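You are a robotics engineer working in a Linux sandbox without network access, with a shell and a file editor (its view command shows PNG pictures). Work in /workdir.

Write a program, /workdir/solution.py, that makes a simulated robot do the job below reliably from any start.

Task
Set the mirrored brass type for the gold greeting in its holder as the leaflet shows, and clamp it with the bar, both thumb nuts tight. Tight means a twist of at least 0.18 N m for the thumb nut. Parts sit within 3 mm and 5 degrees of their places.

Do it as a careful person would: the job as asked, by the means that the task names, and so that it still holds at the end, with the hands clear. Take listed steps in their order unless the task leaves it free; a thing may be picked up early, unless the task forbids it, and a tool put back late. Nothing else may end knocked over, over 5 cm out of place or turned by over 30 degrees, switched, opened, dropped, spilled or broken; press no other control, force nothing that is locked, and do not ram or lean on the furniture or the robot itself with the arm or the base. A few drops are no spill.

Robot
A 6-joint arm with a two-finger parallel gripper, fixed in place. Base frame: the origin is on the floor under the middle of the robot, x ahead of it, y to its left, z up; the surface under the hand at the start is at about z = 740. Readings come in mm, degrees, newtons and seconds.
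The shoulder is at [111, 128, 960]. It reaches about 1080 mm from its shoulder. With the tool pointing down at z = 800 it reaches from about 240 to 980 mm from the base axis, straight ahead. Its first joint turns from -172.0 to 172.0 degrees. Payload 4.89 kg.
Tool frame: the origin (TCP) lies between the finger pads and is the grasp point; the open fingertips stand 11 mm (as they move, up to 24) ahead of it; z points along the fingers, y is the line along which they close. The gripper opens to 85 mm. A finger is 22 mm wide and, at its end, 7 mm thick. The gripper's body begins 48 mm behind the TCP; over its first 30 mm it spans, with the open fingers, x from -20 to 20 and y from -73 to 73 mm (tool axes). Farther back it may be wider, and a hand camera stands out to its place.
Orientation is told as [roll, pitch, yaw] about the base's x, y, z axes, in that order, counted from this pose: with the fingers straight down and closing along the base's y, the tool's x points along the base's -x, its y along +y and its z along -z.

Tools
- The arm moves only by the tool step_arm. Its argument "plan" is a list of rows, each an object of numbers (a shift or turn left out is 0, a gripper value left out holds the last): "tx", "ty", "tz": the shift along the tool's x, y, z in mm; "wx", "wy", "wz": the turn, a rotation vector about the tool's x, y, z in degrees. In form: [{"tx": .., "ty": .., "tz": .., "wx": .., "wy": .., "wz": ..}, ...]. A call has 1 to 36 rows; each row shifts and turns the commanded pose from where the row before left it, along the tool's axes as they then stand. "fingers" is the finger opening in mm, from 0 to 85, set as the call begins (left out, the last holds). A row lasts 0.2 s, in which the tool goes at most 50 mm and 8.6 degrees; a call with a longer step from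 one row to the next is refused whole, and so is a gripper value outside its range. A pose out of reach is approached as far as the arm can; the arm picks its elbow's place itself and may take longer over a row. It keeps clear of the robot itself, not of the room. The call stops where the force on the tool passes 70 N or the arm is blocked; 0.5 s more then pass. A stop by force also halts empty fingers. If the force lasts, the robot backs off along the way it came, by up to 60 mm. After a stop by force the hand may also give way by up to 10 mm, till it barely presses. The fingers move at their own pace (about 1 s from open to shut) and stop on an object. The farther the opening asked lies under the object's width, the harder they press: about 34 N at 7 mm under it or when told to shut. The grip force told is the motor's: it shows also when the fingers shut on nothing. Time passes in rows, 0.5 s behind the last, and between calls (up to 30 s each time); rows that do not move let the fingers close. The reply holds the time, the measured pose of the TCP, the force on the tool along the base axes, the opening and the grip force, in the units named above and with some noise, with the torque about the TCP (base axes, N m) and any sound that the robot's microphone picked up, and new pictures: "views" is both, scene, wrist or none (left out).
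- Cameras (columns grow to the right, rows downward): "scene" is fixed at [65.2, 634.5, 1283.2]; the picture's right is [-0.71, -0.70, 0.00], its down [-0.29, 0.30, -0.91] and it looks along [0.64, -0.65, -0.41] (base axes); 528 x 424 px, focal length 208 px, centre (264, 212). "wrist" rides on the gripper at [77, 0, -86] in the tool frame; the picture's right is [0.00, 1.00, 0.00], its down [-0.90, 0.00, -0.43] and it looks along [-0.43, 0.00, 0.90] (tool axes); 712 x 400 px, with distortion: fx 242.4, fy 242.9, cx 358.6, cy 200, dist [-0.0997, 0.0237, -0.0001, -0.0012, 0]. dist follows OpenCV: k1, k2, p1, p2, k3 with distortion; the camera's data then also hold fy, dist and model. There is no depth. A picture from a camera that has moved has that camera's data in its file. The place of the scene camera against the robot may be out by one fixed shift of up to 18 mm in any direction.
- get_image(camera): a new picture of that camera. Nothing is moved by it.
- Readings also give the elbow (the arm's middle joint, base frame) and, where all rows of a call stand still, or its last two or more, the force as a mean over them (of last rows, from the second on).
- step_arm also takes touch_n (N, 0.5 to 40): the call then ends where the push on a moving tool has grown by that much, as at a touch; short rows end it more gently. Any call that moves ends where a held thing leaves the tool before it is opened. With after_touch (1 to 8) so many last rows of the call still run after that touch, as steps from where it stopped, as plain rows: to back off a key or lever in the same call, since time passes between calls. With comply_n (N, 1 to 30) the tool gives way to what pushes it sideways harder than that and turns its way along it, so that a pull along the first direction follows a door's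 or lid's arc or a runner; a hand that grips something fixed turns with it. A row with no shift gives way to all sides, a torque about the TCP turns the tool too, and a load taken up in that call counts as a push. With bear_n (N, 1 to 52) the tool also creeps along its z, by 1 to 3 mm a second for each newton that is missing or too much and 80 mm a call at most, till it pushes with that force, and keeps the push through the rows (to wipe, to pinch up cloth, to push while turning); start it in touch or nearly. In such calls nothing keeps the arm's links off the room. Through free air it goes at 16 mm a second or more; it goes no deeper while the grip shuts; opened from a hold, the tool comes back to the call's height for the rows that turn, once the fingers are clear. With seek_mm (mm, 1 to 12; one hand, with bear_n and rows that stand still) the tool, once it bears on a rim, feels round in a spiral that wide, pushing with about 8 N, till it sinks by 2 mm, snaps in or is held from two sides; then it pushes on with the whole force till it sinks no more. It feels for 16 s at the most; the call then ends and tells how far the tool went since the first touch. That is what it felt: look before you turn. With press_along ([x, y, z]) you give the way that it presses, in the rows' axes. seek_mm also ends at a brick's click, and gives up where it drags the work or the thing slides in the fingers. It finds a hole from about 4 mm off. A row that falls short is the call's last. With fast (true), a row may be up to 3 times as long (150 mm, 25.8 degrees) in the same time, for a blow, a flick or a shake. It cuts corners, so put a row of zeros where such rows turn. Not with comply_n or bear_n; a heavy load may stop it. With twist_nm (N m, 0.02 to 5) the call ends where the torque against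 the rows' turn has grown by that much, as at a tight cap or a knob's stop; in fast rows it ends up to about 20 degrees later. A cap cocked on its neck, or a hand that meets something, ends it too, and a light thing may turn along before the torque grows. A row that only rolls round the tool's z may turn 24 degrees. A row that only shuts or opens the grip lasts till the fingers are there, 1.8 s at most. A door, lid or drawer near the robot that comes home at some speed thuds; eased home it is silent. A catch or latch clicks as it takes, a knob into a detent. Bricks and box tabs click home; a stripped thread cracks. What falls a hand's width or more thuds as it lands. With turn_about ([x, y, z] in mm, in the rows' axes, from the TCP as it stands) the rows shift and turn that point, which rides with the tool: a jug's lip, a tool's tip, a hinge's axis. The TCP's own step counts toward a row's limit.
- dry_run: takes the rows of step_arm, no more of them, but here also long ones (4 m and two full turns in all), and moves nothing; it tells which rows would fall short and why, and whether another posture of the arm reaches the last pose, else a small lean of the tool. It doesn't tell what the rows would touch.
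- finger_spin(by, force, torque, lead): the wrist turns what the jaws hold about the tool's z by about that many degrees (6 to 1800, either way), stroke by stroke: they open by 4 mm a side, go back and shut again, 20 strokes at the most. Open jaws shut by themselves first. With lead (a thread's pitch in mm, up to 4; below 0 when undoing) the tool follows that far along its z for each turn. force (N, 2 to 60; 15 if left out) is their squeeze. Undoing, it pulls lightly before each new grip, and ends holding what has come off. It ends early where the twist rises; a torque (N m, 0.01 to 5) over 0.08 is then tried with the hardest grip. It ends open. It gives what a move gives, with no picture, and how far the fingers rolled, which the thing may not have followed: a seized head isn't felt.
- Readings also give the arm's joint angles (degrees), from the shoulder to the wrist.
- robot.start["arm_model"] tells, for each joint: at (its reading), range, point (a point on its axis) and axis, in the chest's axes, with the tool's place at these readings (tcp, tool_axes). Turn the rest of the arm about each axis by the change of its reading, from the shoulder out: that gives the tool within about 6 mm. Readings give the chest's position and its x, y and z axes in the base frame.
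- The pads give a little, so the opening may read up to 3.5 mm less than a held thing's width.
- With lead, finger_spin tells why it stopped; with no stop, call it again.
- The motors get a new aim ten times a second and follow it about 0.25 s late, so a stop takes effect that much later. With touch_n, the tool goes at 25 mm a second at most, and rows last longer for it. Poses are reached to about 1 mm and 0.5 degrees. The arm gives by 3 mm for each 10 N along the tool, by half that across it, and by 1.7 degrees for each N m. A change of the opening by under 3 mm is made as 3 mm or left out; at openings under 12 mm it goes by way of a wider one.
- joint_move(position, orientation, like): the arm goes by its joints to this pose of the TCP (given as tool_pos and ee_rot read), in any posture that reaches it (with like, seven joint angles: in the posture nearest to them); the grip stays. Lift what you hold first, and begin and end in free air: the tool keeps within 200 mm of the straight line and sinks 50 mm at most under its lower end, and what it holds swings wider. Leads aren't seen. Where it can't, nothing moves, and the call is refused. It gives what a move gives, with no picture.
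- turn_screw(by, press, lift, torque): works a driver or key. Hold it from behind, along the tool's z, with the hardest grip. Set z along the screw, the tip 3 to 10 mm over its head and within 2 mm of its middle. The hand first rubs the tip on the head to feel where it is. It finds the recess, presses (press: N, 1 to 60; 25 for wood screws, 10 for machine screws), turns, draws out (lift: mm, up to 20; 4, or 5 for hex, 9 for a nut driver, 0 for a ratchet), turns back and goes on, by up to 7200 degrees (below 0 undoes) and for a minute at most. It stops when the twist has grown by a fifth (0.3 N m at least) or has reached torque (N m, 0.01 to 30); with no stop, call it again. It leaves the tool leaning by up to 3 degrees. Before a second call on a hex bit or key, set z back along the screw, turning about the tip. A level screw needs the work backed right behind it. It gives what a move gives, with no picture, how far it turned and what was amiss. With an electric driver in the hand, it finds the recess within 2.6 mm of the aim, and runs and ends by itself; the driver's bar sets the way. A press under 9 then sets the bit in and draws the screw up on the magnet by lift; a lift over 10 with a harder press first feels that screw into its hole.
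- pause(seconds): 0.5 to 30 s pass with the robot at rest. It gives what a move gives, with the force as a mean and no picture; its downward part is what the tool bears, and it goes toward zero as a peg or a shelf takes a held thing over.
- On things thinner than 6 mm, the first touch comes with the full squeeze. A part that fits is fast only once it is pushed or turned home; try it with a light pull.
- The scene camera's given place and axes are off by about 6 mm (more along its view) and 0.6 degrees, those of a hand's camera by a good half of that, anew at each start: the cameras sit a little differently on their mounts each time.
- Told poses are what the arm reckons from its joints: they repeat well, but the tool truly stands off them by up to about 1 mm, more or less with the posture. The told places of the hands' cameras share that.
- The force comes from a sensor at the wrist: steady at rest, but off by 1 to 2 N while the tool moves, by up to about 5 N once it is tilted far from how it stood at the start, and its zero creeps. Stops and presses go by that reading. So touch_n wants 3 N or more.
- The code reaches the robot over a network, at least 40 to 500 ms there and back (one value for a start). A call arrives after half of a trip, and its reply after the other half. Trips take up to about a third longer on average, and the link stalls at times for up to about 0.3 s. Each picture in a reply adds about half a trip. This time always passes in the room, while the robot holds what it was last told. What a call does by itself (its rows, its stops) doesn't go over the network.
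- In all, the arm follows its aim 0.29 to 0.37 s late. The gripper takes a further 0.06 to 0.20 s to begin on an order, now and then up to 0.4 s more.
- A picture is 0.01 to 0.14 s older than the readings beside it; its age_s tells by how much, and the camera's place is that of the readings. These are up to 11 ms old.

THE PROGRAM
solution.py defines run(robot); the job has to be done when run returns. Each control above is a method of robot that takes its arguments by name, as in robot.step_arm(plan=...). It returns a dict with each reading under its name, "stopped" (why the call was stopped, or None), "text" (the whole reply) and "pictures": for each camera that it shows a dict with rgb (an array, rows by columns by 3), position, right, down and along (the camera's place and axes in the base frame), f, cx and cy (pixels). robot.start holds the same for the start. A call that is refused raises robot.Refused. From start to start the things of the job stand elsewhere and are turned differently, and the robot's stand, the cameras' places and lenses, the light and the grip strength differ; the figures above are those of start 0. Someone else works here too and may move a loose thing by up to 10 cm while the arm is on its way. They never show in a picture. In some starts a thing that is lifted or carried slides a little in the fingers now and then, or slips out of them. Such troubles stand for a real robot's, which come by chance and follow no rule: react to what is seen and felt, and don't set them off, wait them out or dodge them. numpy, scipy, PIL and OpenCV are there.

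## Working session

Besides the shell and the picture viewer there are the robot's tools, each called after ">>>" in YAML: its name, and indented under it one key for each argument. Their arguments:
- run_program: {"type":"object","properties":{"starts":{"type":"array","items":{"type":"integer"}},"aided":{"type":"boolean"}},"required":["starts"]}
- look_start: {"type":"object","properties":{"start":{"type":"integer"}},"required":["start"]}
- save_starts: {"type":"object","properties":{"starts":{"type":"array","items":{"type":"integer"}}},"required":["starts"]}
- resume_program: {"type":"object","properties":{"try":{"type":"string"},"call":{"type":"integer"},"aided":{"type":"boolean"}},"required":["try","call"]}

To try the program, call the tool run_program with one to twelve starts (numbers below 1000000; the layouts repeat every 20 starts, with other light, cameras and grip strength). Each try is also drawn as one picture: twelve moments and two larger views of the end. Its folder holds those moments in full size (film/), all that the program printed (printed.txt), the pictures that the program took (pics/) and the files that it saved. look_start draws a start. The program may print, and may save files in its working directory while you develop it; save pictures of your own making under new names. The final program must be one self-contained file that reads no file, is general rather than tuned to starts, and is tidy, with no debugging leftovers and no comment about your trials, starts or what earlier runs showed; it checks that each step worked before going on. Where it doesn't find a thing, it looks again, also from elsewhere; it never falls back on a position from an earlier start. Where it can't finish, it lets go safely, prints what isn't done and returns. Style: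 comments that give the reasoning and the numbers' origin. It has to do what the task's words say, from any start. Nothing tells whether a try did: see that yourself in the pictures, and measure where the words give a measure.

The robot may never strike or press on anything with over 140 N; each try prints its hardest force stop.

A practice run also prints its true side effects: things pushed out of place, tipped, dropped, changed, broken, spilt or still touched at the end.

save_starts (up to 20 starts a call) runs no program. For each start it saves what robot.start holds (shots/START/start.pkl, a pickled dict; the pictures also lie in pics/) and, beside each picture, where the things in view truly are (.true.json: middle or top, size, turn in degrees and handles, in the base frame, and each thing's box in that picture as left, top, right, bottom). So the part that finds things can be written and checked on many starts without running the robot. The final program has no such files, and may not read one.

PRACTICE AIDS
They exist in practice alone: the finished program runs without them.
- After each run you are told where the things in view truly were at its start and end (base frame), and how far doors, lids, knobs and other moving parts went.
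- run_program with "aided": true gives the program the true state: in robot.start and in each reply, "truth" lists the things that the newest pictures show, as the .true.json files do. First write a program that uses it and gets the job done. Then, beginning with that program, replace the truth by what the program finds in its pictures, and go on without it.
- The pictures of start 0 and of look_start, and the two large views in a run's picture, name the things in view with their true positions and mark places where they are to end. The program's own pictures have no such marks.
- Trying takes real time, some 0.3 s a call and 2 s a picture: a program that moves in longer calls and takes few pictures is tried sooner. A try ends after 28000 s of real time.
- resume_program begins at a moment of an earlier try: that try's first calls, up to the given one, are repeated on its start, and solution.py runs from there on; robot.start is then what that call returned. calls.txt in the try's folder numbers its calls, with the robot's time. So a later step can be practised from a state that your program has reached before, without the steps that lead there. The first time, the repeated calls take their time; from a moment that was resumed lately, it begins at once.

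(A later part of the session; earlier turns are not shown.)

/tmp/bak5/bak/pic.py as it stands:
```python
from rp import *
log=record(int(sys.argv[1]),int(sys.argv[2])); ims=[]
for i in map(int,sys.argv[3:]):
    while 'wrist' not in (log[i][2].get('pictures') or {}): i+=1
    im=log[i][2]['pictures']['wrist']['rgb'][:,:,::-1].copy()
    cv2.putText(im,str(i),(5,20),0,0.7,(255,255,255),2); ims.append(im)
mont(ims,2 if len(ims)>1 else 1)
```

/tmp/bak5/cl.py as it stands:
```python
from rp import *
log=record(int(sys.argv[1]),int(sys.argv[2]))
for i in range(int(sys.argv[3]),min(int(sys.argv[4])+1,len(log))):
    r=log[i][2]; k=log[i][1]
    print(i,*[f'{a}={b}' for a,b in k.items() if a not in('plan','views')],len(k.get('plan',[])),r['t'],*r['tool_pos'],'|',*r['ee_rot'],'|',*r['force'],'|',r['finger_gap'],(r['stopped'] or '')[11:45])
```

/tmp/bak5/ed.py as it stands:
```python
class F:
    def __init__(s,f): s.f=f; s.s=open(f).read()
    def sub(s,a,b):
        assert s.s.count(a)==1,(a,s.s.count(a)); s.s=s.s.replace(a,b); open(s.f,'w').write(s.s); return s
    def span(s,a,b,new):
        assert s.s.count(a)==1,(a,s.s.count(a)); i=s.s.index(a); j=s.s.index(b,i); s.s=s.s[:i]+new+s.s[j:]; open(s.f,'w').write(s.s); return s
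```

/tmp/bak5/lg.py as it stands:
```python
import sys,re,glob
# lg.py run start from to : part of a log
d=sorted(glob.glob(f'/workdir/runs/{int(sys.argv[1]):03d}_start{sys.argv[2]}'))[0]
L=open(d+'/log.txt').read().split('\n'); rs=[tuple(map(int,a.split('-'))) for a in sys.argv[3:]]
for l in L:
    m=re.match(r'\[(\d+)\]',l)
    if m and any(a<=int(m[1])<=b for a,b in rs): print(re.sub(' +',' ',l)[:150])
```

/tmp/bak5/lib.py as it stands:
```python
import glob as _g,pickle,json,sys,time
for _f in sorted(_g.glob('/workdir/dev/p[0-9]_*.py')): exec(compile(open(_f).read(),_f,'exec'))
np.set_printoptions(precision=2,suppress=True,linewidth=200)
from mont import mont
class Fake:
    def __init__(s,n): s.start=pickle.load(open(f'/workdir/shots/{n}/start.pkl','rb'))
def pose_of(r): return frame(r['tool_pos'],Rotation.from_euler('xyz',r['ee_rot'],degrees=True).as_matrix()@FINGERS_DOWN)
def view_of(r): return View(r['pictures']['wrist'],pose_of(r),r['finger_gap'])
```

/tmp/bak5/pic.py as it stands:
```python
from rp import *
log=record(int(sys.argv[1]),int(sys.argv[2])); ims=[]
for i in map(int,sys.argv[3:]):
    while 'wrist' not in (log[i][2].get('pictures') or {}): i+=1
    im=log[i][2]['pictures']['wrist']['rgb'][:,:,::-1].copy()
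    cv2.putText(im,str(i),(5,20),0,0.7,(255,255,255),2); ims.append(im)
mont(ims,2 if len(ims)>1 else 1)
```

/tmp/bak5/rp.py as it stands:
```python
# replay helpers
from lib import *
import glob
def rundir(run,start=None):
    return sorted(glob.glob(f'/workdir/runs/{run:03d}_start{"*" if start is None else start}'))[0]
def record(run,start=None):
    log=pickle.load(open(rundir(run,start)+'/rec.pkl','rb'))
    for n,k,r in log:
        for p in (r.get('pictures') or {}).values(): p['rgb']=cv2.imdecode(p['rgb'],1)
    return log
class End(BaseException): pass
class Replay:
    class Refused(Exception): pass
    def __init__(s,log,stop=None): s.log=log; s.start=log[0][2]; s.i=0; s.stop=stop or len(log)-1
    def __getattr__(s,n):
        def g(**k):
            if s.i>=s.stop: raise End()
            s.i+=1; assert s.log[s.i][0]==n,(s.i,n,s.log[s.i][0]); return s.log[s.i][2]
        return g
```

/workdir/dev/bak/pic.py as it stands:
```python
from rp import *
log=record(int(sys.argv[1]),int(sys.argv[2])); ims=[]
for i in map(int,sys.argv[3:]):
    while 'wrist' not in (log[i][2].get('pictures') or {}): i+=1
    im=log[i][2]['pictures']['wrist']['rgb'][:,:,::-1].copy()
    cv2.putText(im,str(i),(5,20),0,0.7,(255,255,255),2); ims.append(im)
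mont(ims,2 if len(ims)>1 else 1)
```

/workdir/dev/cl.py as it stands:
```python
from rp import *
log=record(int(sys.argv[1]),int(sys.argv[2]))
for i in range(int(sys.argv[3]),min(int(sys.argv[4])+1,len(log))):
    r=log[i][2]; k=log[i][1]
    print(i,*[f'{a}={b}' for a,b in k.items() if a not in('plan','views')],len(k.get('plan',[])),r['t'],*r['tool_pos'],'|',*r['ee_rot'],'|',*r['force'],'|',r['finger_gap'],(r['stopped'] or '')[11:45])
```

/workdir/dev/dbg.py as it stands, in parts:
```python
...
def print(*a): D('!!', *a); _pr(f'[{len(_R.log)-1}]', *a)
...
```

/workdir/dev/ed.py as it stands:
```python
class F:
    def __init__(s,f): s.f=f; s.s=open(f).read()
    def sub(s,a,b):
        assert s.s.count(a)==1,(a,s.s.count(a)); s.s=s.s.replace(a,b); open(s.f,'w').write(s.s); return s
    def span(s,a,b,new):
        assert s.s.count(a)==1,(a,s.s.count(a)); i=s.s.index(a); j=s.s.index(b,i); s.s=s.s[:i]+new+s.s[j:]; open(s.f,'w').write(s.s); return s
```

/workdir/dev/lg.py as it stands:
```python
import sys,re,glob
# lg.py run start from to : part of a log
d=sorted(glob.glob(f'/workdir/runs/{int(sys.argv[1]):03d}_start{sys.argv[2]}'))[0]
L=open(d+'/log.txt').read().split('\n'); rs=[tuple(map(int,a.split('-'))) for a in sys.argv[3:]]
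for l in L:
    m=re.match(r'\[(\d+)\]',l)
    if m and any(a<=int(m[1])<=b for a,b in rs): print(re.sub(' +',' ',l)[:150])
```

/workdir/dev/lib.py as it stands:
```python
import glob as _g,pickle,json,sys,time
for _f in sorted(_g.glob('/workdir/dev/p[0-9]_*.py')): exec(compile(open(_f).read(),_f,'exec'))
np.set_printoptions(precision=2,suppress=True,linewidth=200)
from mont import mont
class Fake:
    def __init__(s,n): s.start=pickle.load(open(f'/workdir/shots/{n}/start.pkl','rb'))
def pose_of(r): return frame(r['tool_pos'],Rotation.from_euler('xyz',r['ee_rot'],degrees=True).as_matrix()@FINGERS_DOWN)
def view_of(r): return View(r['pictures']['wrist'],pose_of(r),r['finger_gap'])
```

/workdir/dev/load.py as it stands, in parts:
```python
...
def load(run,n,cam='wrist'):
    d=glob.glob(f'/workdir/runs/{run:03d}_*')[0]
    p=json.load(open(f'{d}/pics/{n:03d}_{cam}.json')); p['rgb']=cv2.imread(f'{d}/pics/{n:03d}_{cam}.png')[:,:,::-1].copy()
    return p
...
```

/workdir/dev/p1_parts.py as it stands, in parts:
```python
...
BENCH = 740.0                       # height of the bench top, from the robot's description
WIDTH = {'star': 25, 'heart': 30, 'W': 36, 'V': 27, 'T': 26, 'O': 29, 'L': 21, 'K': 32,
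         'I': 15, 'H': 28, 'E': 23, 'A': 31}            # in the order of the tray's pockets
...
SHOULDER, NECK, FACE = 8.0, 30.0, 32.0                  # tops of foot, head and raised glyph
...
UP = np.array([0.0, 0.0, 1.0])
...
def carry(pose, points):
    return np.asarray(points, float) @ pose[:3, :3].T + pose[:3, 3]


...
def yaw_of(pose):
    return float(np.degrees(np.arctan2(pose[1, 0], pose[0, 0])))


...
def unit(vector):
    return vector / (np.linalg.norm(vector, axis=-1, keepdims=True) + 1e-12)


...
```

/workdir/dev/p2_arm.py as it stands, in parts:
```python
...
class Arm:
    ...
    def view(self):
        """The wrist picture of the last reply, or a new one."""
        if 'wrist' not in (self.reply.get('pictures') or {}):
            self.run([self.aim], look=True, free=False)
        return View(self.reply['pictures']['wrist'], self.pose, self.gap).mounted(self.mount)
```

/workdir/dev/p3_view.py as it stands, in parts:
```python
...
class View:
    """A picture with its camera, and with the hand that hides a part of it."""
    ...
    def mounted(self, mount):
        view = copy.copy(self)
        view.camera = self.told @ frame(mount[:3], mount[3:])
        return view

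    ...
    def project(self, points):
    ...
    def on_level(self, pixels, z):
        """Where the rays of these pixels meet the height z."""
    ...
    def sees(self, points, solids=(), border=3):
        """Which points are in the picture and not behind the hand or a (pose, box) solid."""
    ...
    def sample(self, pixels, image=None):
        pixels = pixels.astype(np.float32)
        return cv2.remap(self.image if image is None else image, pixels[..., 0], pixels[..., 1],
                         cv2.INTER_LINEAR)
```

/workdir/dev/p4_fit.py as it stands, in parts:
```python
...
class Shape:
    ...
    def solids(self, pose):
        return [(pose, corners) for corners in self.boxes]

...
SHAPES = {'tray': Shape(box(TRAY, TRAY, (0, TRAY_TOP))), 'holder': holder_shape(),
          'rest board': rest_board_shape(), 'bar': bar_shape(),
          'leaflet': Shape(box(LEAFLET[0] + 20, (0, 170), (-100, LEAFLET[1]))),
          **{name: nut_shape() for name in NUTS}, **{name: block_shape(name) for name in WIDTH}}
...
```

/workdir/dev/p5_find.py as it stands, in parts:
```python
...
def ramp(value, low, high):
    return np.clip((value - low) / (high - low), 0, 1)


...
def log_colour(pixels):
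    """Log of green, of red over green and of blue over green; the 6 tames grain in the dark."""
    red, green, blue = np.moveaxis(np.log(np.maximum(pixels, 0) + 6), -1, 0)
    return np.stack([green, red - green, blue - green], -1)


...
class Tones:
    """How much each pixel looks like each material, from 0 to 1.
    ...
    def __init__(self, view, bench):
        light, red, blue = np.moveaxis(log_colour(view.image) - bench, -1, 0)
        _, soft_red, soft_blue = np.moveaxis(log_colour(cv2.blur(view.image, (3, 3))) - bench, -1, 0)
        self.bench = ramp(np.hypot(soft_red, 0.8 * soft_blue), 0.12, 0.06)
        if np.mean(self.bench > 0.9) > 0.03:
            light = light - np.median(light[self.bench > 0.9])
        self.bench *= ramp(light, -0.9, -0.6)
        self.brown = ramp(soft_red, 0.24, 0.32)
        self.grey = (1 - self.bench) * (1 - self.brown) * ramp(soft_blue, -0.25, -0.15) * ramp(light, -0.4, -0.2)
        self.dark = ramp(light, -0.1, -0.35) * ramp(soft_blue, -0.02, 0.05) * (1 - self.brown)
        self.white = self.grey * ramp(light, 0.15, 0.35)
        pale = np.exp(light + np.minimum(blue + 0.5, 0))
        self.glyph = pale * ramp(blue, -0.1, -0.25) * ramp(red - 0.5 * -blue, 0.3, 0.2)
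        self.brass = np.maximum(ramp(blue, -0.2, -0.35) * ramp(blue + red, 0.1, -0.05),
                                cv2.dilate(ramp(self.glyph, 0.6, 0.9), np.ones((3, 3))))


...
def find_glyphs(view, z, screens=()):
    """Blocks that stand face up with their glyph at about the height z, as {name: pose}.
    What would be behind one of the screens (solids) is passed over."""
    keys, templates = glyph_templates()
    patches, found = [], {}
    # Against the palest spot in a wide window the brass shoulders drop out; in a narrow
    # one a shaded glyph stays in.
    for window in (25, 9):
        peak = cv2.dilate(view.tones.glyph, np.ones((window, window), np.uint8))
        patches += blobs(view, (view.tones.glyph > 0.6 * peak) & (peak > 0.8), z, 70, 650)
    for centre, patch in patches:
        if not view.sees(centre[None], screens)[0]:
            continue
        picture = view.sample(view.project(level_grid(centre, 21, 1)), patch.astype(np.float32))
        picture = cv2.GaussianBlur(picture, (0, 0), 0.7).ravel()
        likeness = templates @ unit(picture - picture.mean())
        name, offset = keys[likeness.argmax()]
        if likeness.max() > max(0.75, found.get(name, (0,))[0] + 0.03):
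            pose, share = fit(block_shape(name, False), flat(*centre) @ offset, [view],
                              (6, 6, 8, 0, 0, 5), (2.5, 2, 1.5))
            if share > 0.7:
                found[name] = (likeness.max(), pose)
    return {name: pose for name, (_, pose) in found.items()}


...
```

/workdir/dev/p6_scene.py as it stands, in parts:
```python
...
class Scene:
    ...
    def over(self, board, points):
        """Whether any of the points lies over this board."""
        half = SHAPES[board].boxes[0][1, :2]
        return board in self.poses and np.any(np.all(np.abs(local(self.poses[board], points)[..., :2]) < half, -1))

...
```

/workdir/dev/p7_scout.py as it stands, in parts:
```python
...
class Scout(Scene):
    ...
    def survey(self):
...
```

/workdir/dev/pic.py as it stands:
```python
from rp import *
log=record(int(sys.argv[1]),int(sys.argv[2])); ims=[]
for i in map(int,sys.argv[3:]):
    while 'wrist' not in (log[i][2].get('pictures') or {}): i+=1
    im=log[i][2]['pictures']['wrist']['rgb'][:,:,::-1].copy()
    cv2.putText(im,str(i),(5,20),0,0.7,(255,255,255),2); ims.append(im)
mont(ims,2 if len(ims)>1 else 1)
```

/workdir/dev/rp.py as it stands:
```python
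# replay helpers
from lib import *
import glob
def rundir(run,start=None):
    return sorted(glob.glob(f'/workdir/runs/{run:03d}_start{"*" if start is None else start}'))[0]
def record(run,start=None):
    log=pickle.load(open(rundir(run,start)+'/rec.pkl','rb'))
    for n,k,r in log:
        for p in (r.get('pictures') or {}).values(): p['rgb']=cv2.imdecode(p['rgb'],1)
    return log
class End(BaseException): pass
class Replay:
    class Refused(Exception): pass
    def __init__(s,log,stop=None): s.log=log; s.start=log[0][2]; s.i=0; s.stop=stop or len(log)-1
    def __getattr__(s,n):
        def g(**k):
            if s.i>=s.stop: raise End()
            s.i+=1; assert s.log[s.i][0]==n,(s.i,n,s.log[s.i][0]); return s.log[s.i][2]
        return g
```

```bash
cd /workdir/dev; python3 lg.py 40 215 120-200 | grep -v feel | head -44; echo; python3 lg.py 40 217 10-110 | head -50; echo; python3 lg.py 40 220 365-420 | head -30
```

```text
[123] fit sits H [-0. -0.2 -0.8 0. 0. -0.1] 1.00
[123] set_block L 0 t 332.70
[123] grip [-3. 0. 37.8] lean 0.00 44.00 True at [477.5 209.8 740. ]
[124] fit confirm L [ 0.2 -0.5 0. 0. 0. -1.3] 0.75
[130] DROP L [511.9 17.1 837.6]
[132] !! Setback: dropped
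[132] recover t 352.30
[134] search L t 354.70
[135] examine L [441.5 6.9 758. ] t 356.90
[138] find_pose [424.5 4.6 760.7] tilt 104.35 yaw 95.08 share 0.79 vote 0.8476129
[138] fit examine ['L'] [ 0. 0. -1.9 -0. -0.3 0. ] 0.40
[138] review t 368.20
[140] set_block L 1 t 378.10
[140] spot [ 681.5 -118.2 740. ]
[140] grip [ 0. 15. 12.4] lean 4.37 37 False at [424.5 4.6 760.7]
[141] fit confirm L [ 0.3 -0.7 -0.2 0.5 0.3 0.3] 0.84
[146] put_down t 394.00
[146] spot [ 681.5 -118.2 740. ]
[151] search L t 407.30
[152] examine L [ 673.5 -119.8 758. ] t 410.00
[155] find_pose [ 688.7 -119.4 760.1] tilt 104.56 yaw -91.83 share 0.77 vote 0.8383491
[155] fit examine ['L'] [ 0. 0. -1.6 -0. 1.1 -0. ] 0.26
[155] spot [ 471.5 -308.2 740. ]
[155] grip [-0. 17.6 36.3] lean 54.56 37 False at [ 688.7 -119.4 760.1]
[157] fit confirm L [ 0.1 -0.4 -0.3 -0. 0.4 0.1] 1.00
[162] put_down t 447.20
[162] spot [ 681.5 -118.2 740. ]
[167] search L t 456.60
[168] examine L [ 676.7 -119.7 758. ] t 463.60
[171] find_pose [ 692.1 -118.8 760.3] tilt 104.63 yaw -90.31 share 0.74 vote 0.84469676
[171] fit examine ['L'] [ 0.1 0. -0.5 0. 1.9 0. ] 0.24
[171] spot [ 471.5 -308.2 740. ]
[171] grip [-0. 17.6 36.3] lean 54.63 37 False at [ 692.1 -118.8 760.3]
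[173] fit confirm L [ 0.1 -0.4 -0.1 0. 0.6 0.1] 1.00
[178] put_down t 500.90
[178] spot [ 681.5 -118.2 740. ]
[183] search L t 510.00
[184] examine L [ 677.1 -120.2 758. ] t 517.10
[187] find_pose [ 692.4 -118.7 760.2] tilt 104.46 yaw 91.57 share 0.67 vote 0.84390706
[187] fit examine ['L'] [-0.6 0. 1.1 0. 2.5 0. ] 0.29
[187] spot [ 471.5 -308.2 740. ]
[187] grip [ -0. -17.6 36.3] lean 54.46 37 False at [ 692.4 -118.7 760.2]
[189] fit confirm L [-0.3 0.3 -0.3 0.1 -0.1 0.1] 0.98
[194] put_down t 553.20

[11] fit find_boards ['holder'] [-0.3 0.1 0. 0. 0. 1.3] 0.90
[11] fit find_boards ['rest board'] [-0.5 -1.8 0. 0. 0. 0. ] 0.88
[11] search bar t 35.40
[11] examine bar [834. 175.7 764. ] t 35.40
[14] find_pose [831.7 173.6 759.3] tilt 0.26 yaw 44.77 share 1.00 vote 0.7707361
[14] fit examine ['bar'] [ 0. -0. 0. 0. -0. -0.] 1.00
[14] search first nut t 53.20
[14] examine first nut [876.4 88.7 758. ] t 53.20
[17] find_pose [877.2 89.6 749. ] tilt 4.00 yaw -148.01 share 0.78 vote 0.5906171
[17] fit examine ['first nut'] [ 0.1 -0.3 0. -0. 0. -0. ] 0.81
[17] search second nut t 69.40
[17] examine second nut [971.4 209.1 758. ] t 69.40
[20] find_pose [972.1 209.8 748.9] tilt 42.71 yaw 99.09 share 0.89 vote 0.96699977
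[20] fit examine ['second nut'] [-0.1 0.4 0. 0. -0. 0.1] 0.43
[20] search T t 85.50
[20] examine T [443.3 537.2 758. ] t 85.50
[23] find_pose [527.8 451.4 747.5] tilt 0.86 yaw -45.56 share 0.79 vote 0.23429361
[23] fit examine ['T'] [ 0.5 0. -0. -0. -0. -0. ] 0.78
[23] search L t 100.20
[23] examine L [503.9 594.8 763. ] t 100.20
[26] find_pose [443.9 536.4 746.9] tilt 0.53 yaw -45.60 share 0.74 vote 0.2717254
[26] fit examine ['L'] [-0.1 0. 0. 0. 0. -0.1] 0.74
[26] set_block star 0 t 117.10
[26] spot [602.7 164.6 740. ]
[26] slide_out star t 117.10
[31] !! Setback: there was no room to grip the star
[31] recover t 142.10
[33] search star t 144.70
[35] examine star [470.6 394.6 763. ] t 148.80
[38] find_pose [470.5 393.5 747.1] tilt 0.35 yaw -45.38 share 0.81 vote 0.16625868
[38] fit examine ['star'] [-0.1 -0. 0. 0. 0. 0. ] 0.80
[38] set_block star 1 t 159.90
[38] grip [-1. 0. 37.8] lean 0.00 44.00 True at [470.3 393.6 747. ]
[39] fit confirm star [ 0.1 -0.1 -0. 0. -0. -0.2] 0.79
[45] DROP star [571.7 342.9 836.3]
[47] !! Setback: dropped
[47] recover t 182.80
[49] search star t 185.20
[50] examine star [479.6 320.5 758. ] t 187.40
[53] find_pose [465.4 318.6 751.4] tilt 89.03 yaw -170.64 share 0.79 vote 0.8804073
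[53] fit examine ['star'] [ 0. 0.1 0. 0.2 -0. 0. ] 0.79
[53] set_block star 2 t 199.00
[53] spot [602.7 164.6 740. ]
[53] grip [15.3 -0. 37.3] lean 50.00 44.00 False at [465.4 318.5 752.5]
[54] fit confirm star [-1.3 -0.1 -1.2 -0.4 0.3 -0.1] 0.93
[54] spot [602.7 164.6 740. ]
[54] grip [19.2 -0. 34. ] lean 49.70 44.00 False at [464.2 318.5 751.2]
[55] fit confirm star [-0.9 0.1 -0.1 0.2 -0.1 -0.1] 0.89
[60] put_down t 219.50
[60] spot [602.7 164.6 740. ]

[370] DROP E [620.1 293.9 837.3]
[372] !! Setback: dropped
[372] recover t 1098.90
[374] search E t 1101.10
[375] examine E [618.9 292.7 756. ] t 1104.30
[378] find_pose [619.5 292.9 739.4] tilt 0.64 yaw 144.57 share 0.79 vote 0.6297056
[378] fit examine ['E'] [ 0. 0.2 0. 0. -0. -0.2] 0.78
[378] review t 1115.50
[380] set_block E 1 t 1133.00
[380] grip [-2. 0. 37.8] lean 0.00 44.00 True at [619.2 292.7 740. ]
[381] fit confirm E [ 0.1 0. 0. -0. -0. 0.2] 0.82
[387] DROP E [650.5 199.7 839. ]
[389] !! Setback: dropped
[389] recover t 1153.90
[391] search E t 1156.10
[392] examine E [668.7 196.5 768. ] t 1161.10
[395] find_pose [650. 201.2 790.5] tilt 81.93 yaw 55.62 share 0.36 vote 0.7634586
[396] examine E [667.9 196.8 768. ] t 1178.30
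[399] find_pose [650.3 201.3 790.8] tilt 81.31 yaw 56.97 share 0.36 vote 0.7759726
[402] examine E [655.4 234. 758. ] t 1201.50
[405] find_pose [648.3 198.4 760.2] tilt 68.19 yaw -88.75 share 0.24 vote 0.7824869
[409] examine E [706.3 252. 758. ] t 1227.60
[412] find_pose [715.3 217.2 750.7] tilt 11.96 yaw 89.82 share 0.45 vote 0.0
[415] !! Cannot go on: the E was not found
[416] !! Not done: E not in place, heart not in place, bar not in place, first nut not in place, second nut not in place, first nut not tight, second 
```

```bash
cd /workdir/dev; python3 lg.py 40 217 60-110 | head -40; python3 pic.py 40 215 155 157 162 165; cp /tmp/m.png /tmp/a.png; python3 pic.py 40 220 392 393 394 395; python3 cl.py 40 215 156 167 | cut -c1-150
```

```text
[60] put_down t 219.50
[60] spot [602.7 164.6 740. ]
[63] feel True [-42. 147.6 -12.5] yaw 24.19 F [ 0.7 -3.4 -0.4] M [ 3.6 2.1 -3.3] gap 28.10
[65] search star t 232.10
[66] examine star [604.7 164.6 758. ] t 235.00
[69] find_pose [599.8 164.6 739.9] tilt 0.11 yaw 179.24 share 0.90 vote 0.08113145
[69] fit examine ['star'] [-0. -0. 0. 0. 0. 0.] 0.90
[69] grip [-1. 0. 37.8] lean 0.00 44.00 True at [599.8 164.6 740. ]
[70] fit confirm star [-0.1 0.3 -0. -0. -0. 0.2] 0.80
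[76] DROP star [616.9 258.9 838.1]
[78] !! Setback: dropped
[78] recover t 271.40
[80] search star t 273.80
[81] examine star [608.1 270.6 758. ] t 276.20
[84] find_pose [597.8 250. 734.5] tilt 73.79 yaw 150.36 share 0.41 vote 0.07003559
[84] examine star [594.1 248.8 758. ] t 287.90
[87] find_pose [598. 250.2 729.3] tilt 73.58 yaw 149.08 share 0.46 vote 0.09823712
[87] examine star [585.5 510.4 758. ] t 306.00
[90] find_pose [582.3 494.1 747.4] tilt 92.25 yaw -16.43 share 0.25 vote 0.059763283
[91] examine star [611.1 278.7 758. ] t 328.70
[94] find_pose [596.5 253. 747.3] tilt 111.74 yaw 149.07 share 0.45 vote 0.123282604
[97] examine star [589.8 513.1 758. ] t 354.10
[100] find_pose [580.3 494.1 745.2] tilt 83.35 yaw -32.56 share 0.17 vote 0.06191409
[107] !! Cannot go on: the star was not found
[108] !! Not done: star not in place, W not in place, I not in place, T not in place, H not in place, L not in place, O not in place, V not in place, 
156 fingers=37.0 36 435.7 615.9 -115.8 830.3 | 31.6 38.1 -137.7 | 0.0 1.5 0.3 | 37.7 
157 fingers=37.0 6 437.6 607.8 -116.0 822.4 | 1.2 54.3 178.7 | -0.1 1.8 0.4 | 37.7 
158 fingers=37.0 4 439.6 632.2 -117.4 780.1 | 1.4 54.4 179.4 | -0.6 2.1 0.4 | 37.7 
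159 touch_n=6 6 441.6 649.3 -118.7 768.1 | 1.3 54.3 179.4 | -0.6 1.7 0.7 | 37.7 
160 fingers=0.0 5 444.0 649.2 -118.7 768.2 | 1.3 54.4 179.4 | -0.4 1.6 0.9 | 21.1 
161 3 445.4 649.1 -118.6 779.5 | 1.4 54.3 179.4 | 0.1 1.7 -2.0 | 21.1 
162 5 447.2 649.3 -118.0 829.7 | 1.3 54.3 179.4 | -0.2 1.8 -1.5 | 21.1 
163 3 448.9 659.4 -118.1 838.5 | -0.4 39.8 179.2 | 0.4 1.3 -1.4 | 21.1 
164 4 450.5 659.8 -118.2 797.9 | -0.5 39.8 179.2 | -0.1 1.3 -0.7 | 21.1 
165 touch_n=5 11 453.2 659.8 -118.2 776.8 | -0.4 40.0 179.3 | 0.0 1.6 1.4 | 21.1 row 10: the force on the tool chan
166 fingers=33.0 3 455.0 659.8 -118.2 776.8 | -0.4 40.0 179.3 | 0.0 1.2 0.5 | 33.2 
167 4 456.6 634.3 -117.5 807.1 | -0.4 40.0 179.3 | 0.3 1.1 -0.1 | 33.2 
```

View /tmp/a.png

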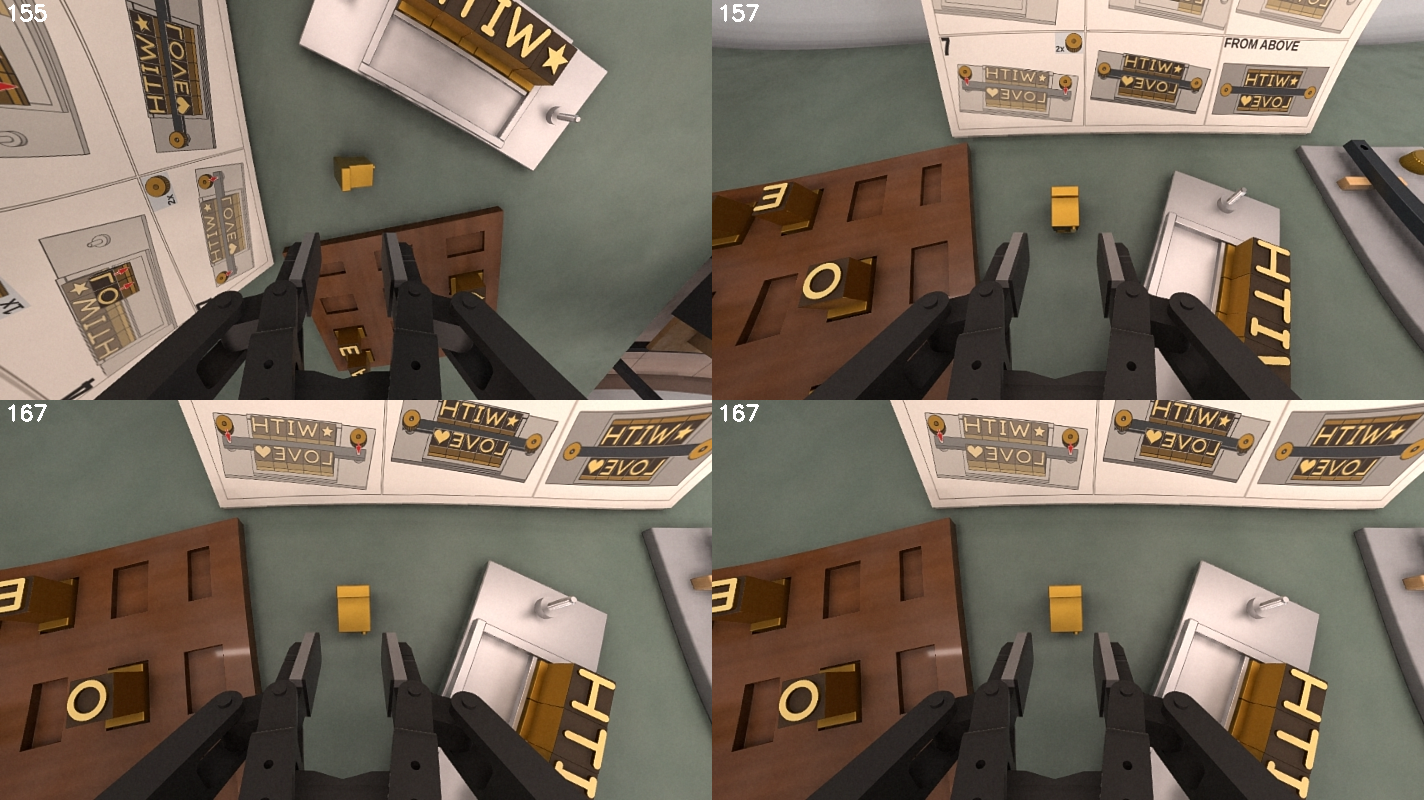

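View /tmp/m.png

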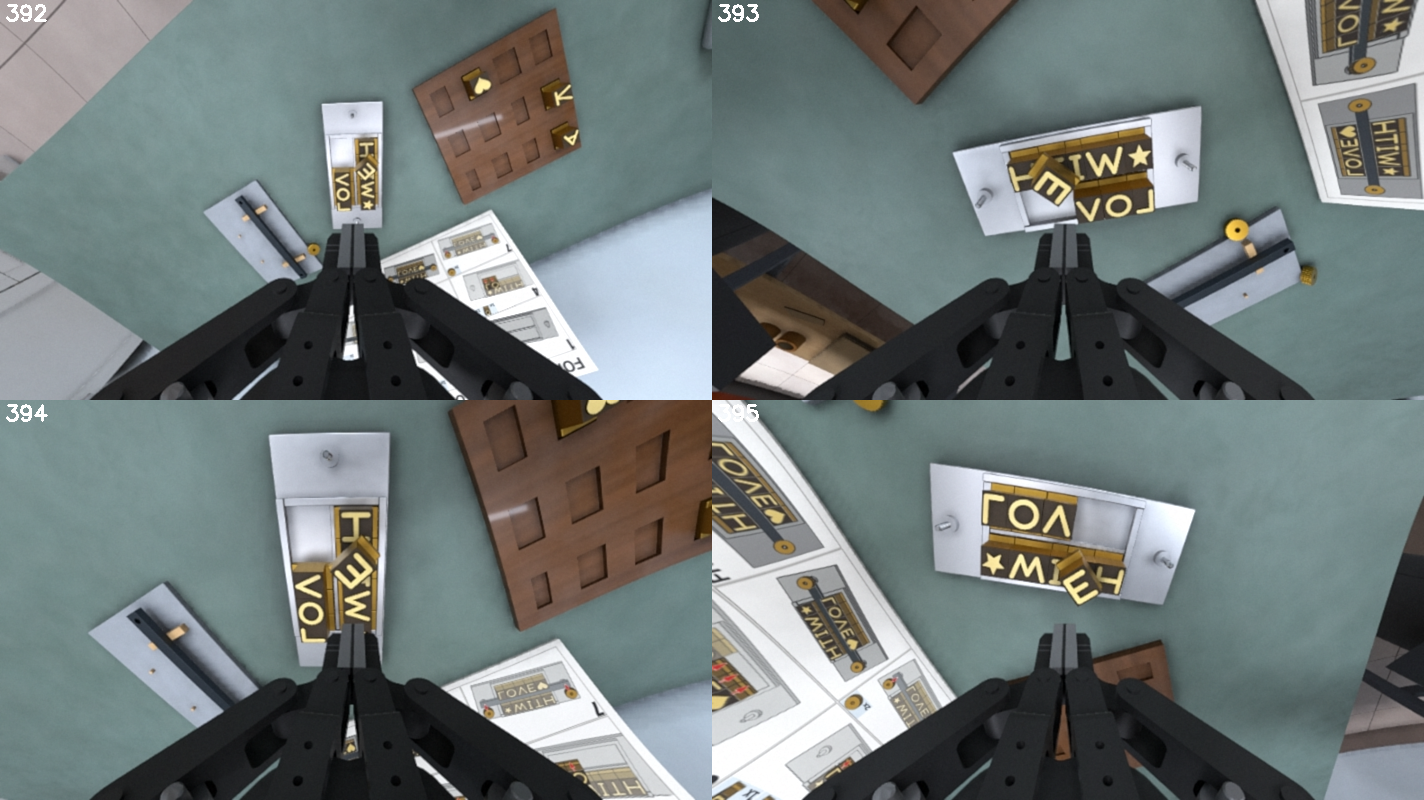

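```bash
cd /workdir/dev; python3 pic.py 40 217 9 10 82 83; python3 - <<'E'
from rp import *
A=pickle.load(open(rundir(40,217)+'/states.pkl','rb'))
ks=sorted(k for k in A if isinstance(k,int)); print(ks)
for k in ks[:2]:
    print(k,{n:(np.round(p[:3,3]).tolist(),round(yaw_of(p))) for n,p in A[k]['poses'].items()})
E
```

```text
[26, 33, 49, 80]
26 {'tray': ([465.0, 516.0, 740.0], -45), 'I': ([587.0, 509.0, 747.0], -45), 'A': ([461.0, 638.0, 747.0], -45), 'V': ([344.0, 522.0, 747.0], -45), 'W': ([386.0, 479.0, 747.0], -45), 'H': ([545.0, 552.0, 747.0], -45), 'K': ([402.0, 580.0, 747.0], -45), 'heart': ([428.0, 437.0, 747.0], -45), 'E': ([503.0, 595.0, 747.0], -45), 'star': ([834.0, 415.0, 740.0], -21), 'holder': ([683.0, 315.0, 740.0], 155), 'rest board': ([852.0, 152.0, 740.0], -45), 'leaflet': ([749.0, 483.0, 740.0], -48), 'O': ([487.0, 495.0, 747.0], -45), 'bar': ([832.0, 174.0, 759.0], 45), 'first nut': ([877.0, 90.0, 749.0], -148), 'second nut': ([972.0, 210.0, 749.0], 99), 'T': ([528.0, 451.0, 747.0], -46), 'L': ([444.0, 537.0, 747.0], -46)}
33 {'tray': ([465.0, 516.0, 740.0], -45), 'I': ([587.0, 509.0, 747.0], -45), 'A': ([461.0, 638.0, 747.0], -45), 'V': ([344.0, 522.0, 747.0], -45), 'W': ([386.0, 479.0, 747.0], -45), 'H': ([545.0, 552.0, 747.0], -45), 'K': ([402.0, 580.0, 747.0], -45), 'heart': ([428.0, 437.0, 747.0], -45), 'E': ([503.0, 595.0, 747.0], -45), 'holder': ([683.0, 315.0, 740.0], 155), 'rest board': ([852.0, 152.0, 740.0], -45), 'leaflet': ([749.0, 483.0, 740.0], -48), 'O': ([487.0, 495.0, 747.0], -45), 'bar': ([832.0, 174.0, 759.0], 45), 'first nut': ([877.0, 90.0, 749.0], -148), 'second nut': ([972.0, 210.0, 749.0], 99), 'T': ([528.0, 451.0, 747.0], -46), 'L': ([444.0, 537.0, 747.0], -46)}
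```

View /tmp/m.png

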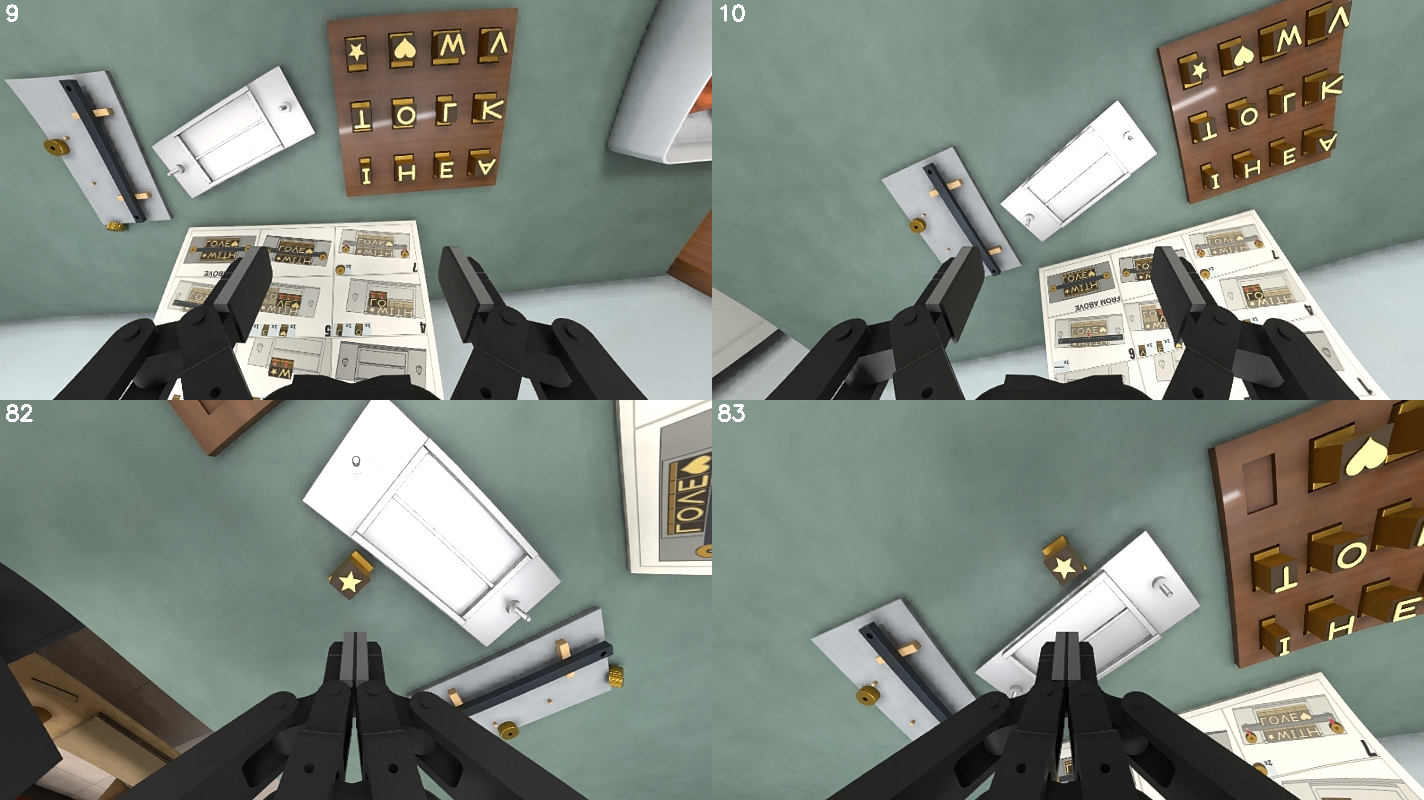

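```bash
cd /workdir/dev; cat > w2.py <<'E'
from rp import *
import os
def views_of(d,idx):
    log=pickle.load(open(d+'/rec.pkl','rb')); A=pickle.load(open(d+'/states.pkl','rb'))
    S=A[min(k for k in A if isinstance(k,int))]; out=[]
    for i in idx:
        r=log[i][2]
        if 'wrist' not in (r.get('pictures') or {}): continue
        p=dict(r['pictures']['wrist']); p['rgb']=cv2.imdecode(p['rgb'],1)
        out.append((i,p,pose_of(r),r['finger_gap']))
    return S,out
if __name__=='__main__':
    D={}
    for d in sorted(glob.glob('/workdir/runs/0[234]*')):
        if not os.path.exists(d+'/states.pkl') or d[-3:]=='214' and '039' in d: continue
        st=int(d.split('start')[1])
        try: S,out=views_of(d,range(1,12))
        except Exception as e: continue
        if 'tray' in S['poses'] and not S['done'] and len(out)>5: D[st]=(dict(poses=S['poses'],mount=S['mount'],bench=S['bench']),out)
    pickle.dump(D,open('/tmp/survey.pkl','wb')); print(len(D),sorted(D))
E
python3 w2.py
cat > w3.py <<'E'
from rp import *
D=pickle.load(open('/tmp/survey.pkl','rb'))
for st,(S,out) in sorted(D.items()):
    cols=[]
    for i,p,tool,gap in out:
        v=View(p,tool,gap).mounted(S['mount'])
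        if 'heart' not in S['poses']: continue
        pt=carry(S['poses']['heart'],[UP*FACE])
        if v.sees(pt)[0] and np.linalg.norm(v.eye-pt)<450: cols.append(v.sample(v.project(pt)[None])[0,0])
    if cols:
        c=np.array(cols); l=log_colour(c)-S['bench']; k=l[:,2].argmax()
        print(st,np.round(c[k]).astype(int),'light %.2f red %.2f blue %.2f'%tuple(l[k]),'| blue min %.2f'%l[:,2].min(), end='\n' if 1 else '')
E
python3 w3.py | sort -k1,1n | awk '{print}' | sort -t'|' -k2 | awk 'NR%1==0' | sed 's/  */ /g' | sort -k10,10gr | head -24
```

```text
37 [1, 3, 4, 5, 10, 11, 12, 13, 14, 15, 16, 17, 18, 19, 100, 101, 102, 103, 104, 105, 106, 107, 108, 209, 210, 211, 212, 213, 214, 215, 216, 217, 218, 219, 220, 221, 222]
217 [255 255 213] light 0.62 red 0.14 blue -0.09 | blue min -0.35
13 [215 206 161] light 0.62 red 0.23 blue -0.23 | blue min -0.39
105 [204 195 150] light 0.45 red 0.22 blue -0.26 | blue min -0.36
216 [244 215 146] light 0.59 red 0.20 blue -0.26 | blue min -0.36
1 [243 227 164] light 0.62 red 0.19 blue -0.27 | blue min -0.35
16 [183 168 118] light 0.58 red 0.23 blue -0.27 | blue min -0.39
219 [226 199 131] light 0.62 red 0.23 blue -0.27 | blue min -0.37
104 [171 156 114] light 0.53 red 0.24 blue -0.28 | blue min -0.40
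4 [214 189 133] light 0.56 red 0.23 blue -0.28 | blue min -0.40
5 [190 169 115] light 0.62 red 0.22 blue -0.28 | blue min -0.39
103 [213 196 137] light 0.58 red 0.23 blue -0.29 | blue min -0.37
108 [203 196 144] light 0.65 red 0.25 blue -0.29 | blue min -0.36
19 [214 199 140] light 0.76 red 0.24 blue -0.29 | blue min -0.39
213 [189 173 122] light 0.74 red 0.23 blue -0.29 | blue min -0.40
3 [184 174 127] light 0.64 red 0.23 blue -0.29 | blue min -0.40
210 [232 212 150] light 0.63 red 0.21 blue -0.30 | blue min -0.36
211 [214 188 125] light 0.71 red 0.24 blue -0.30 | blue min -0.39
215 [255 222 145] light 0.80 red 0.17 blue -0.30 | blue min -0.37
15 [201 176 115] light 0.53 red 0.23 blue -0.31 | blue min -0.38
218 [214 191 128] light 0.64 red 0.25 blue -0.31 | blue min -0.38
17 [164 150 99] light 0.63 red 0.23 blue -0.32 | blue min -0.40
100 [163 147 95] light 0.67 red 0.24 blue -0.33 | blue min -0.40
214 [180 157 101] light 0.47 red 0.24 blue -0.33 | blue min -0.37
221 [183 163 103] light 0.43 red 0.23 blue -0.34 | blue min -0.40
```

```bash
cd /workdir/dev; cat > w4.py <<'E'
from rp import *
from multiprocessing import Pool
D=pickle.load(open('/tmp/survey.pkl','rb'))
def one(st):
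    S,out=D[st]; ok=want=0; bad=[]; miss=[]
    scr=SHAPES['leaflet'].solids(S['poses']['leaflet']) if 'leaflet' in S['poses'] else []
    for i,p,tool,gap in out:
        v=View(p,tool,gap).mounted(S['mount']); v.tones=Tones(v,S['bench'])
        g=find_glyphs(v,779,scr)
        for n in WIDTH:
            P=S['poses'].get(n)
            if P is None: continue
            pt=carry(P,[UP*FACE]); vis=v.sees(carry(P,[(x,y,FACE) for x in(-15,15) for y in (-15,15)])).all() and np.linalg.norm(v.eye-pt)<430 and unit(v.eye-pt)[0,2]>0.75
            hit=n in g and np.linalg.norm(v.project(carry(g[n],UP*FACE))-v.project(pt)[0])<6
            if vis: want+=1; ok+=hit; miss+=[n]*(not hit)
            if n in g and not hit: bad.append((i,n))
    return st,ok,want,bad,miss
with Pool(2) as P: R=P.map(one,sorted(D))
print(sum(r[1] for r in R),sum(r[2] for r in R),'false',sum(len(r[3]) for r in R))
for r in R:
    if r[1]<0.96*r[2] or r[3]: print(r[0],r[1],r[2],r[3],' '.join(r[4]))
E
time python3 w4.py
```

```text
2754 2798 false 121
1 76 80 [] T H W V
5 74 74 [(3, 'I')] 
10 72 72 [(1, 'heart'), (2, 'heart'), (3, 'heart'), (4, 'heart'), (5, 'heart'), (6, 'heart'), (7, 'heart'), (8, 'heart')] 
11 70 70 [(1, 'heart'), (2, 'heart'), (3, 'heart'), (4, 'heart'), (5, 'heart'), (6, 'heart'), (7, 'heart'), (8, 'heart')] 
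12 72 72 [(1, 'heart'), (2, 'heart'), (3, 'heart'), (4, 'heart'), (5, 'heart'), (6, 'heart'), (7, 'heart'), (8, 'heart')] 
14 71 71 [(1, 'heart'), (2, 'heart'), (3, 'heart'), (4, 'heart'), (5, 'heart'), (6, 'heart'), (7, 'heart')] 
17 80 80 [(11, 'L')] 
18 69 69 [(1, 'heart'), (2, 'heart'), (3, 'heart'), (4, 'heart'), (5, 'heart'), (6, 'heart'), (7, 'heart'), (8, 'heart')] 
101 72 72 [(1, 'heart'), (2, 'heart'), (3, 'heart'), (4, 'heart'), (5, 'heart'), (6, 'heart'), (7, 'heart'), (8, 'heart')] 
102 71 71 [(1, 'heart'), (2, 'heart'), (3, 'heart'), (4, 'heart'), (5, 'heart'), (6, 'heart'), (7, 'heart'), (8, 'heart')] 
103 70 72 [(1, 'L'), (2, 'L'), (3, 'L'), (4, 'L'), (5, 'L'), (6, 'L'), (7, 'L'), (8, 'L')] T O
105 72 75 [(1, 'I')] star T O
106 78 78 [(9, 'heart'), (9, 'L')] 
108 70 70 [(1, 'L'), (2, 'L'), (3, 'L'), (4, 'L'), (5, 'L'), (6, 'L'), (7, 'L'), (8, 'L')] 
209 69 69 [(1, 'heart'), (2, 'heart'), (3, 'heart'), (4, 'heart'), (5, 'heart'), (6, 'heart'), (7, 'heart'), (8, 'heart')] 
210 80 80 [(8, 'V')] 
212 72 72 [(1, 'heart'), (2, 'heart'), (3, 'heart'), (4, 'heart'), (5, 'heart'), (6, 'heart'), (7, 'heart'), (8, 'heart')] 
217 66 94 [(1, 'I'), (2, 'star'), (3, 'star'), (4, 'star'), (4, 'I'), (5, 'star'), (6, 'star'), (7, 'star'), (8, 'L'), (8, 'I'), (9, 'star'), (10, 'L')] heart W V T O L K I H A T L I H heart W V T O L K I H E T O L T
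220 66 66 [(1, 'heart'), (2, 'heart'), (3, 'heart'), (4, 'heart'), (5, 'heart'), (6, 'heart'), (7, 'heart'), (8, 'heart')] 
222 70 70 [(1, 'heart'), (2, 'heart'), (3, 'heart'), (4, 'heart'), (5, 'heart'), (6, 'heart'), (7, 'heart'), (8, 'heart')] 
real	1m52.106s
user	3m40.124s
sys	0m0.962s
```

```bash
cd /workdir/dev; python3 - <<'E'
from rp import *
D=pickle.load(open('/tmp/survey.pkl','rb'))
S,out=D[217]; print('bench',np.exp(S['bench'][0])-6,S['bench'])
ims=[]
for i,p,tool,gap in out:
    if i in (3,5,7,8):
        v=View(p,tool,gap).mounted(S['mount']); v.tones=Tones(v,S['bench'])
        c=v.project(carry(S['poses']['tray'],UP*39)).astype(int); x0=max(c[0]-178,0); y0=int(np.clip(c[1]-130,0,140))
        ims+= [p['rgb'][y0:y0+260,x0:x0+356,::-1].copy(), np.dstack([np.uint8(np.clip(v.tones.glyph*130,0,255))[y0:y0+260,x0:x0+356]]*3)]
        pts=carry(S['poses']['heart'],[UP*FACE]); print(i,v.sample(v.project(pts)[None])[0,0])
cv2.imwrite('/tmp/m.png',np.vstack([np.hstack(ims[:4]),np.hstack(ims[4:])]))
E
```

```text
bench 134.87717 [ 4.95 -0.14 -0.08]
3 [254.81 237.6  165.72]
5 [246.37 223.39 143.13]
7 [254.91 252.68 179.83]
8 [254.91 254.88 213.37]
```

View /tmp/m.png

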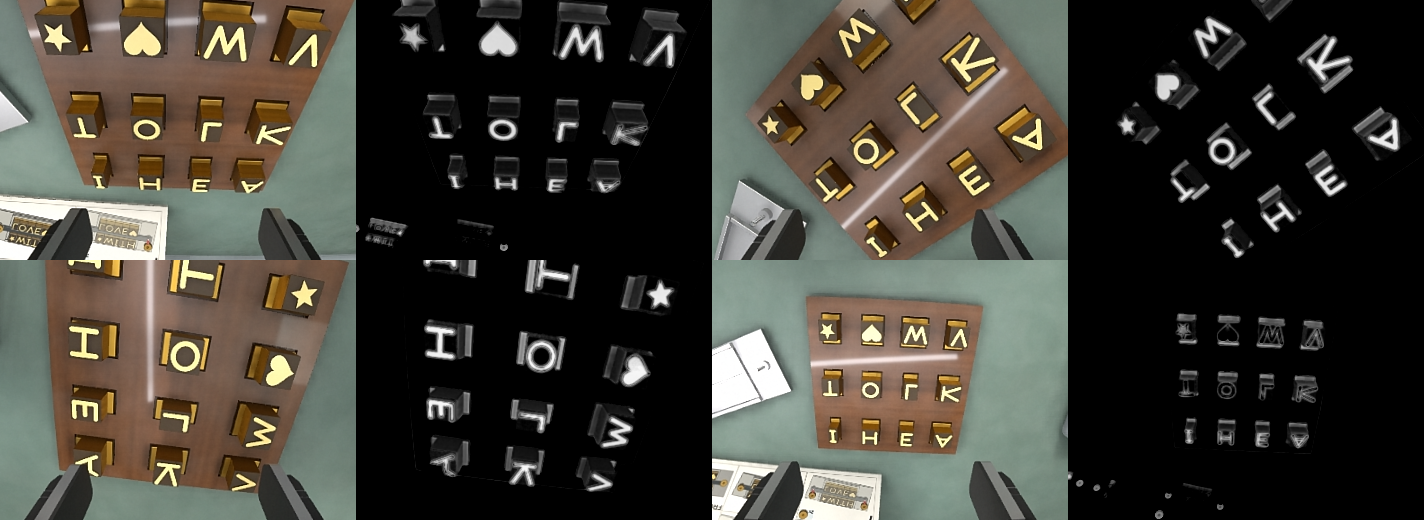

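```bash
cd /workdir/dev; cp -r /workdir/dev/p[0-9]_*.py /tmp/bak5/ 2>/dev/null; mkdir -p /tmp/bak6; cp p[0-9]_*.py /tmp/bak6/; python3 - <<'E'
from ed import F
f=F('p5_find.py')
f.sub('''        pale = np.exp(light + np.minimum(blue + 0.5, 0))
''','''        # In a glare a glyph's red and green are cut off at 255, so it is yellower than it looks.
        cut_off = 0.15 * ramp(view.image[..., 1], 235, 250) * ramp(view.image[..., 2], 250, 240)
        light, blue = light + cut_off, blue - cut_off
        pale = np.exp(light + np.minimum(blue + 0.5, 0))
''')
f.sub('''    What would be behind one of the screens (solids) is passed over."""''','''    What is seen against one of the screens (solids) is passed over."""''')
f.sub('''        if not view.sees(centre[None], screens)[0]:
            continue
''','''        below = view.on_level(view.project(centre[None]), BENCH)
        if view.sees(below)[0] and not view.sees(below, screens)[0] or not view.sees(centre[None], screens)[0]:
            continue
''')
E
grep -n "def sees" -A14 p3_view.py | head -5; sed -i 's/if r\[1\]<0.96\*r\[2\] or r\[3\]: print(r\[0\],r\[1\],r\[2\],r\[3\]/b=[x for x in r[3] if sum(y[1]==x[1] for y in r[3])<6]\n    if r[1]<0.96*r[2] or b: print(r[0],r[1],r[2],b/' w4.py; python3 w4.py
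```

```text
46:    def sees(self, points, solids=(), border=3):
47-        """Which points are in the picture and not behind the hand or a (pose, box) solid."""
48-        pixels = self.project(points)
49-        size = np.array(self.image.shape[1::-1])
50-        seen = np.all((pixels >= border) & (pixels < size - 1 - border), axis=-1)
2750 2798 false 122
1 76 80 [] T H W V
5 74 74 [(3, 'I')] 
105 72 75 [(1, 'I')] star T O
106 78 78 [(9, 'heart')] 
210 80 80 [(8, 'V')] 
217 62 94 [(2, 'T'), (4, 'I'), (8, 'L'), (8, 'I'), (10, 'I')] V T O L K H T O L I H T L K I H E W T O L K I H E A O L E T O I
```

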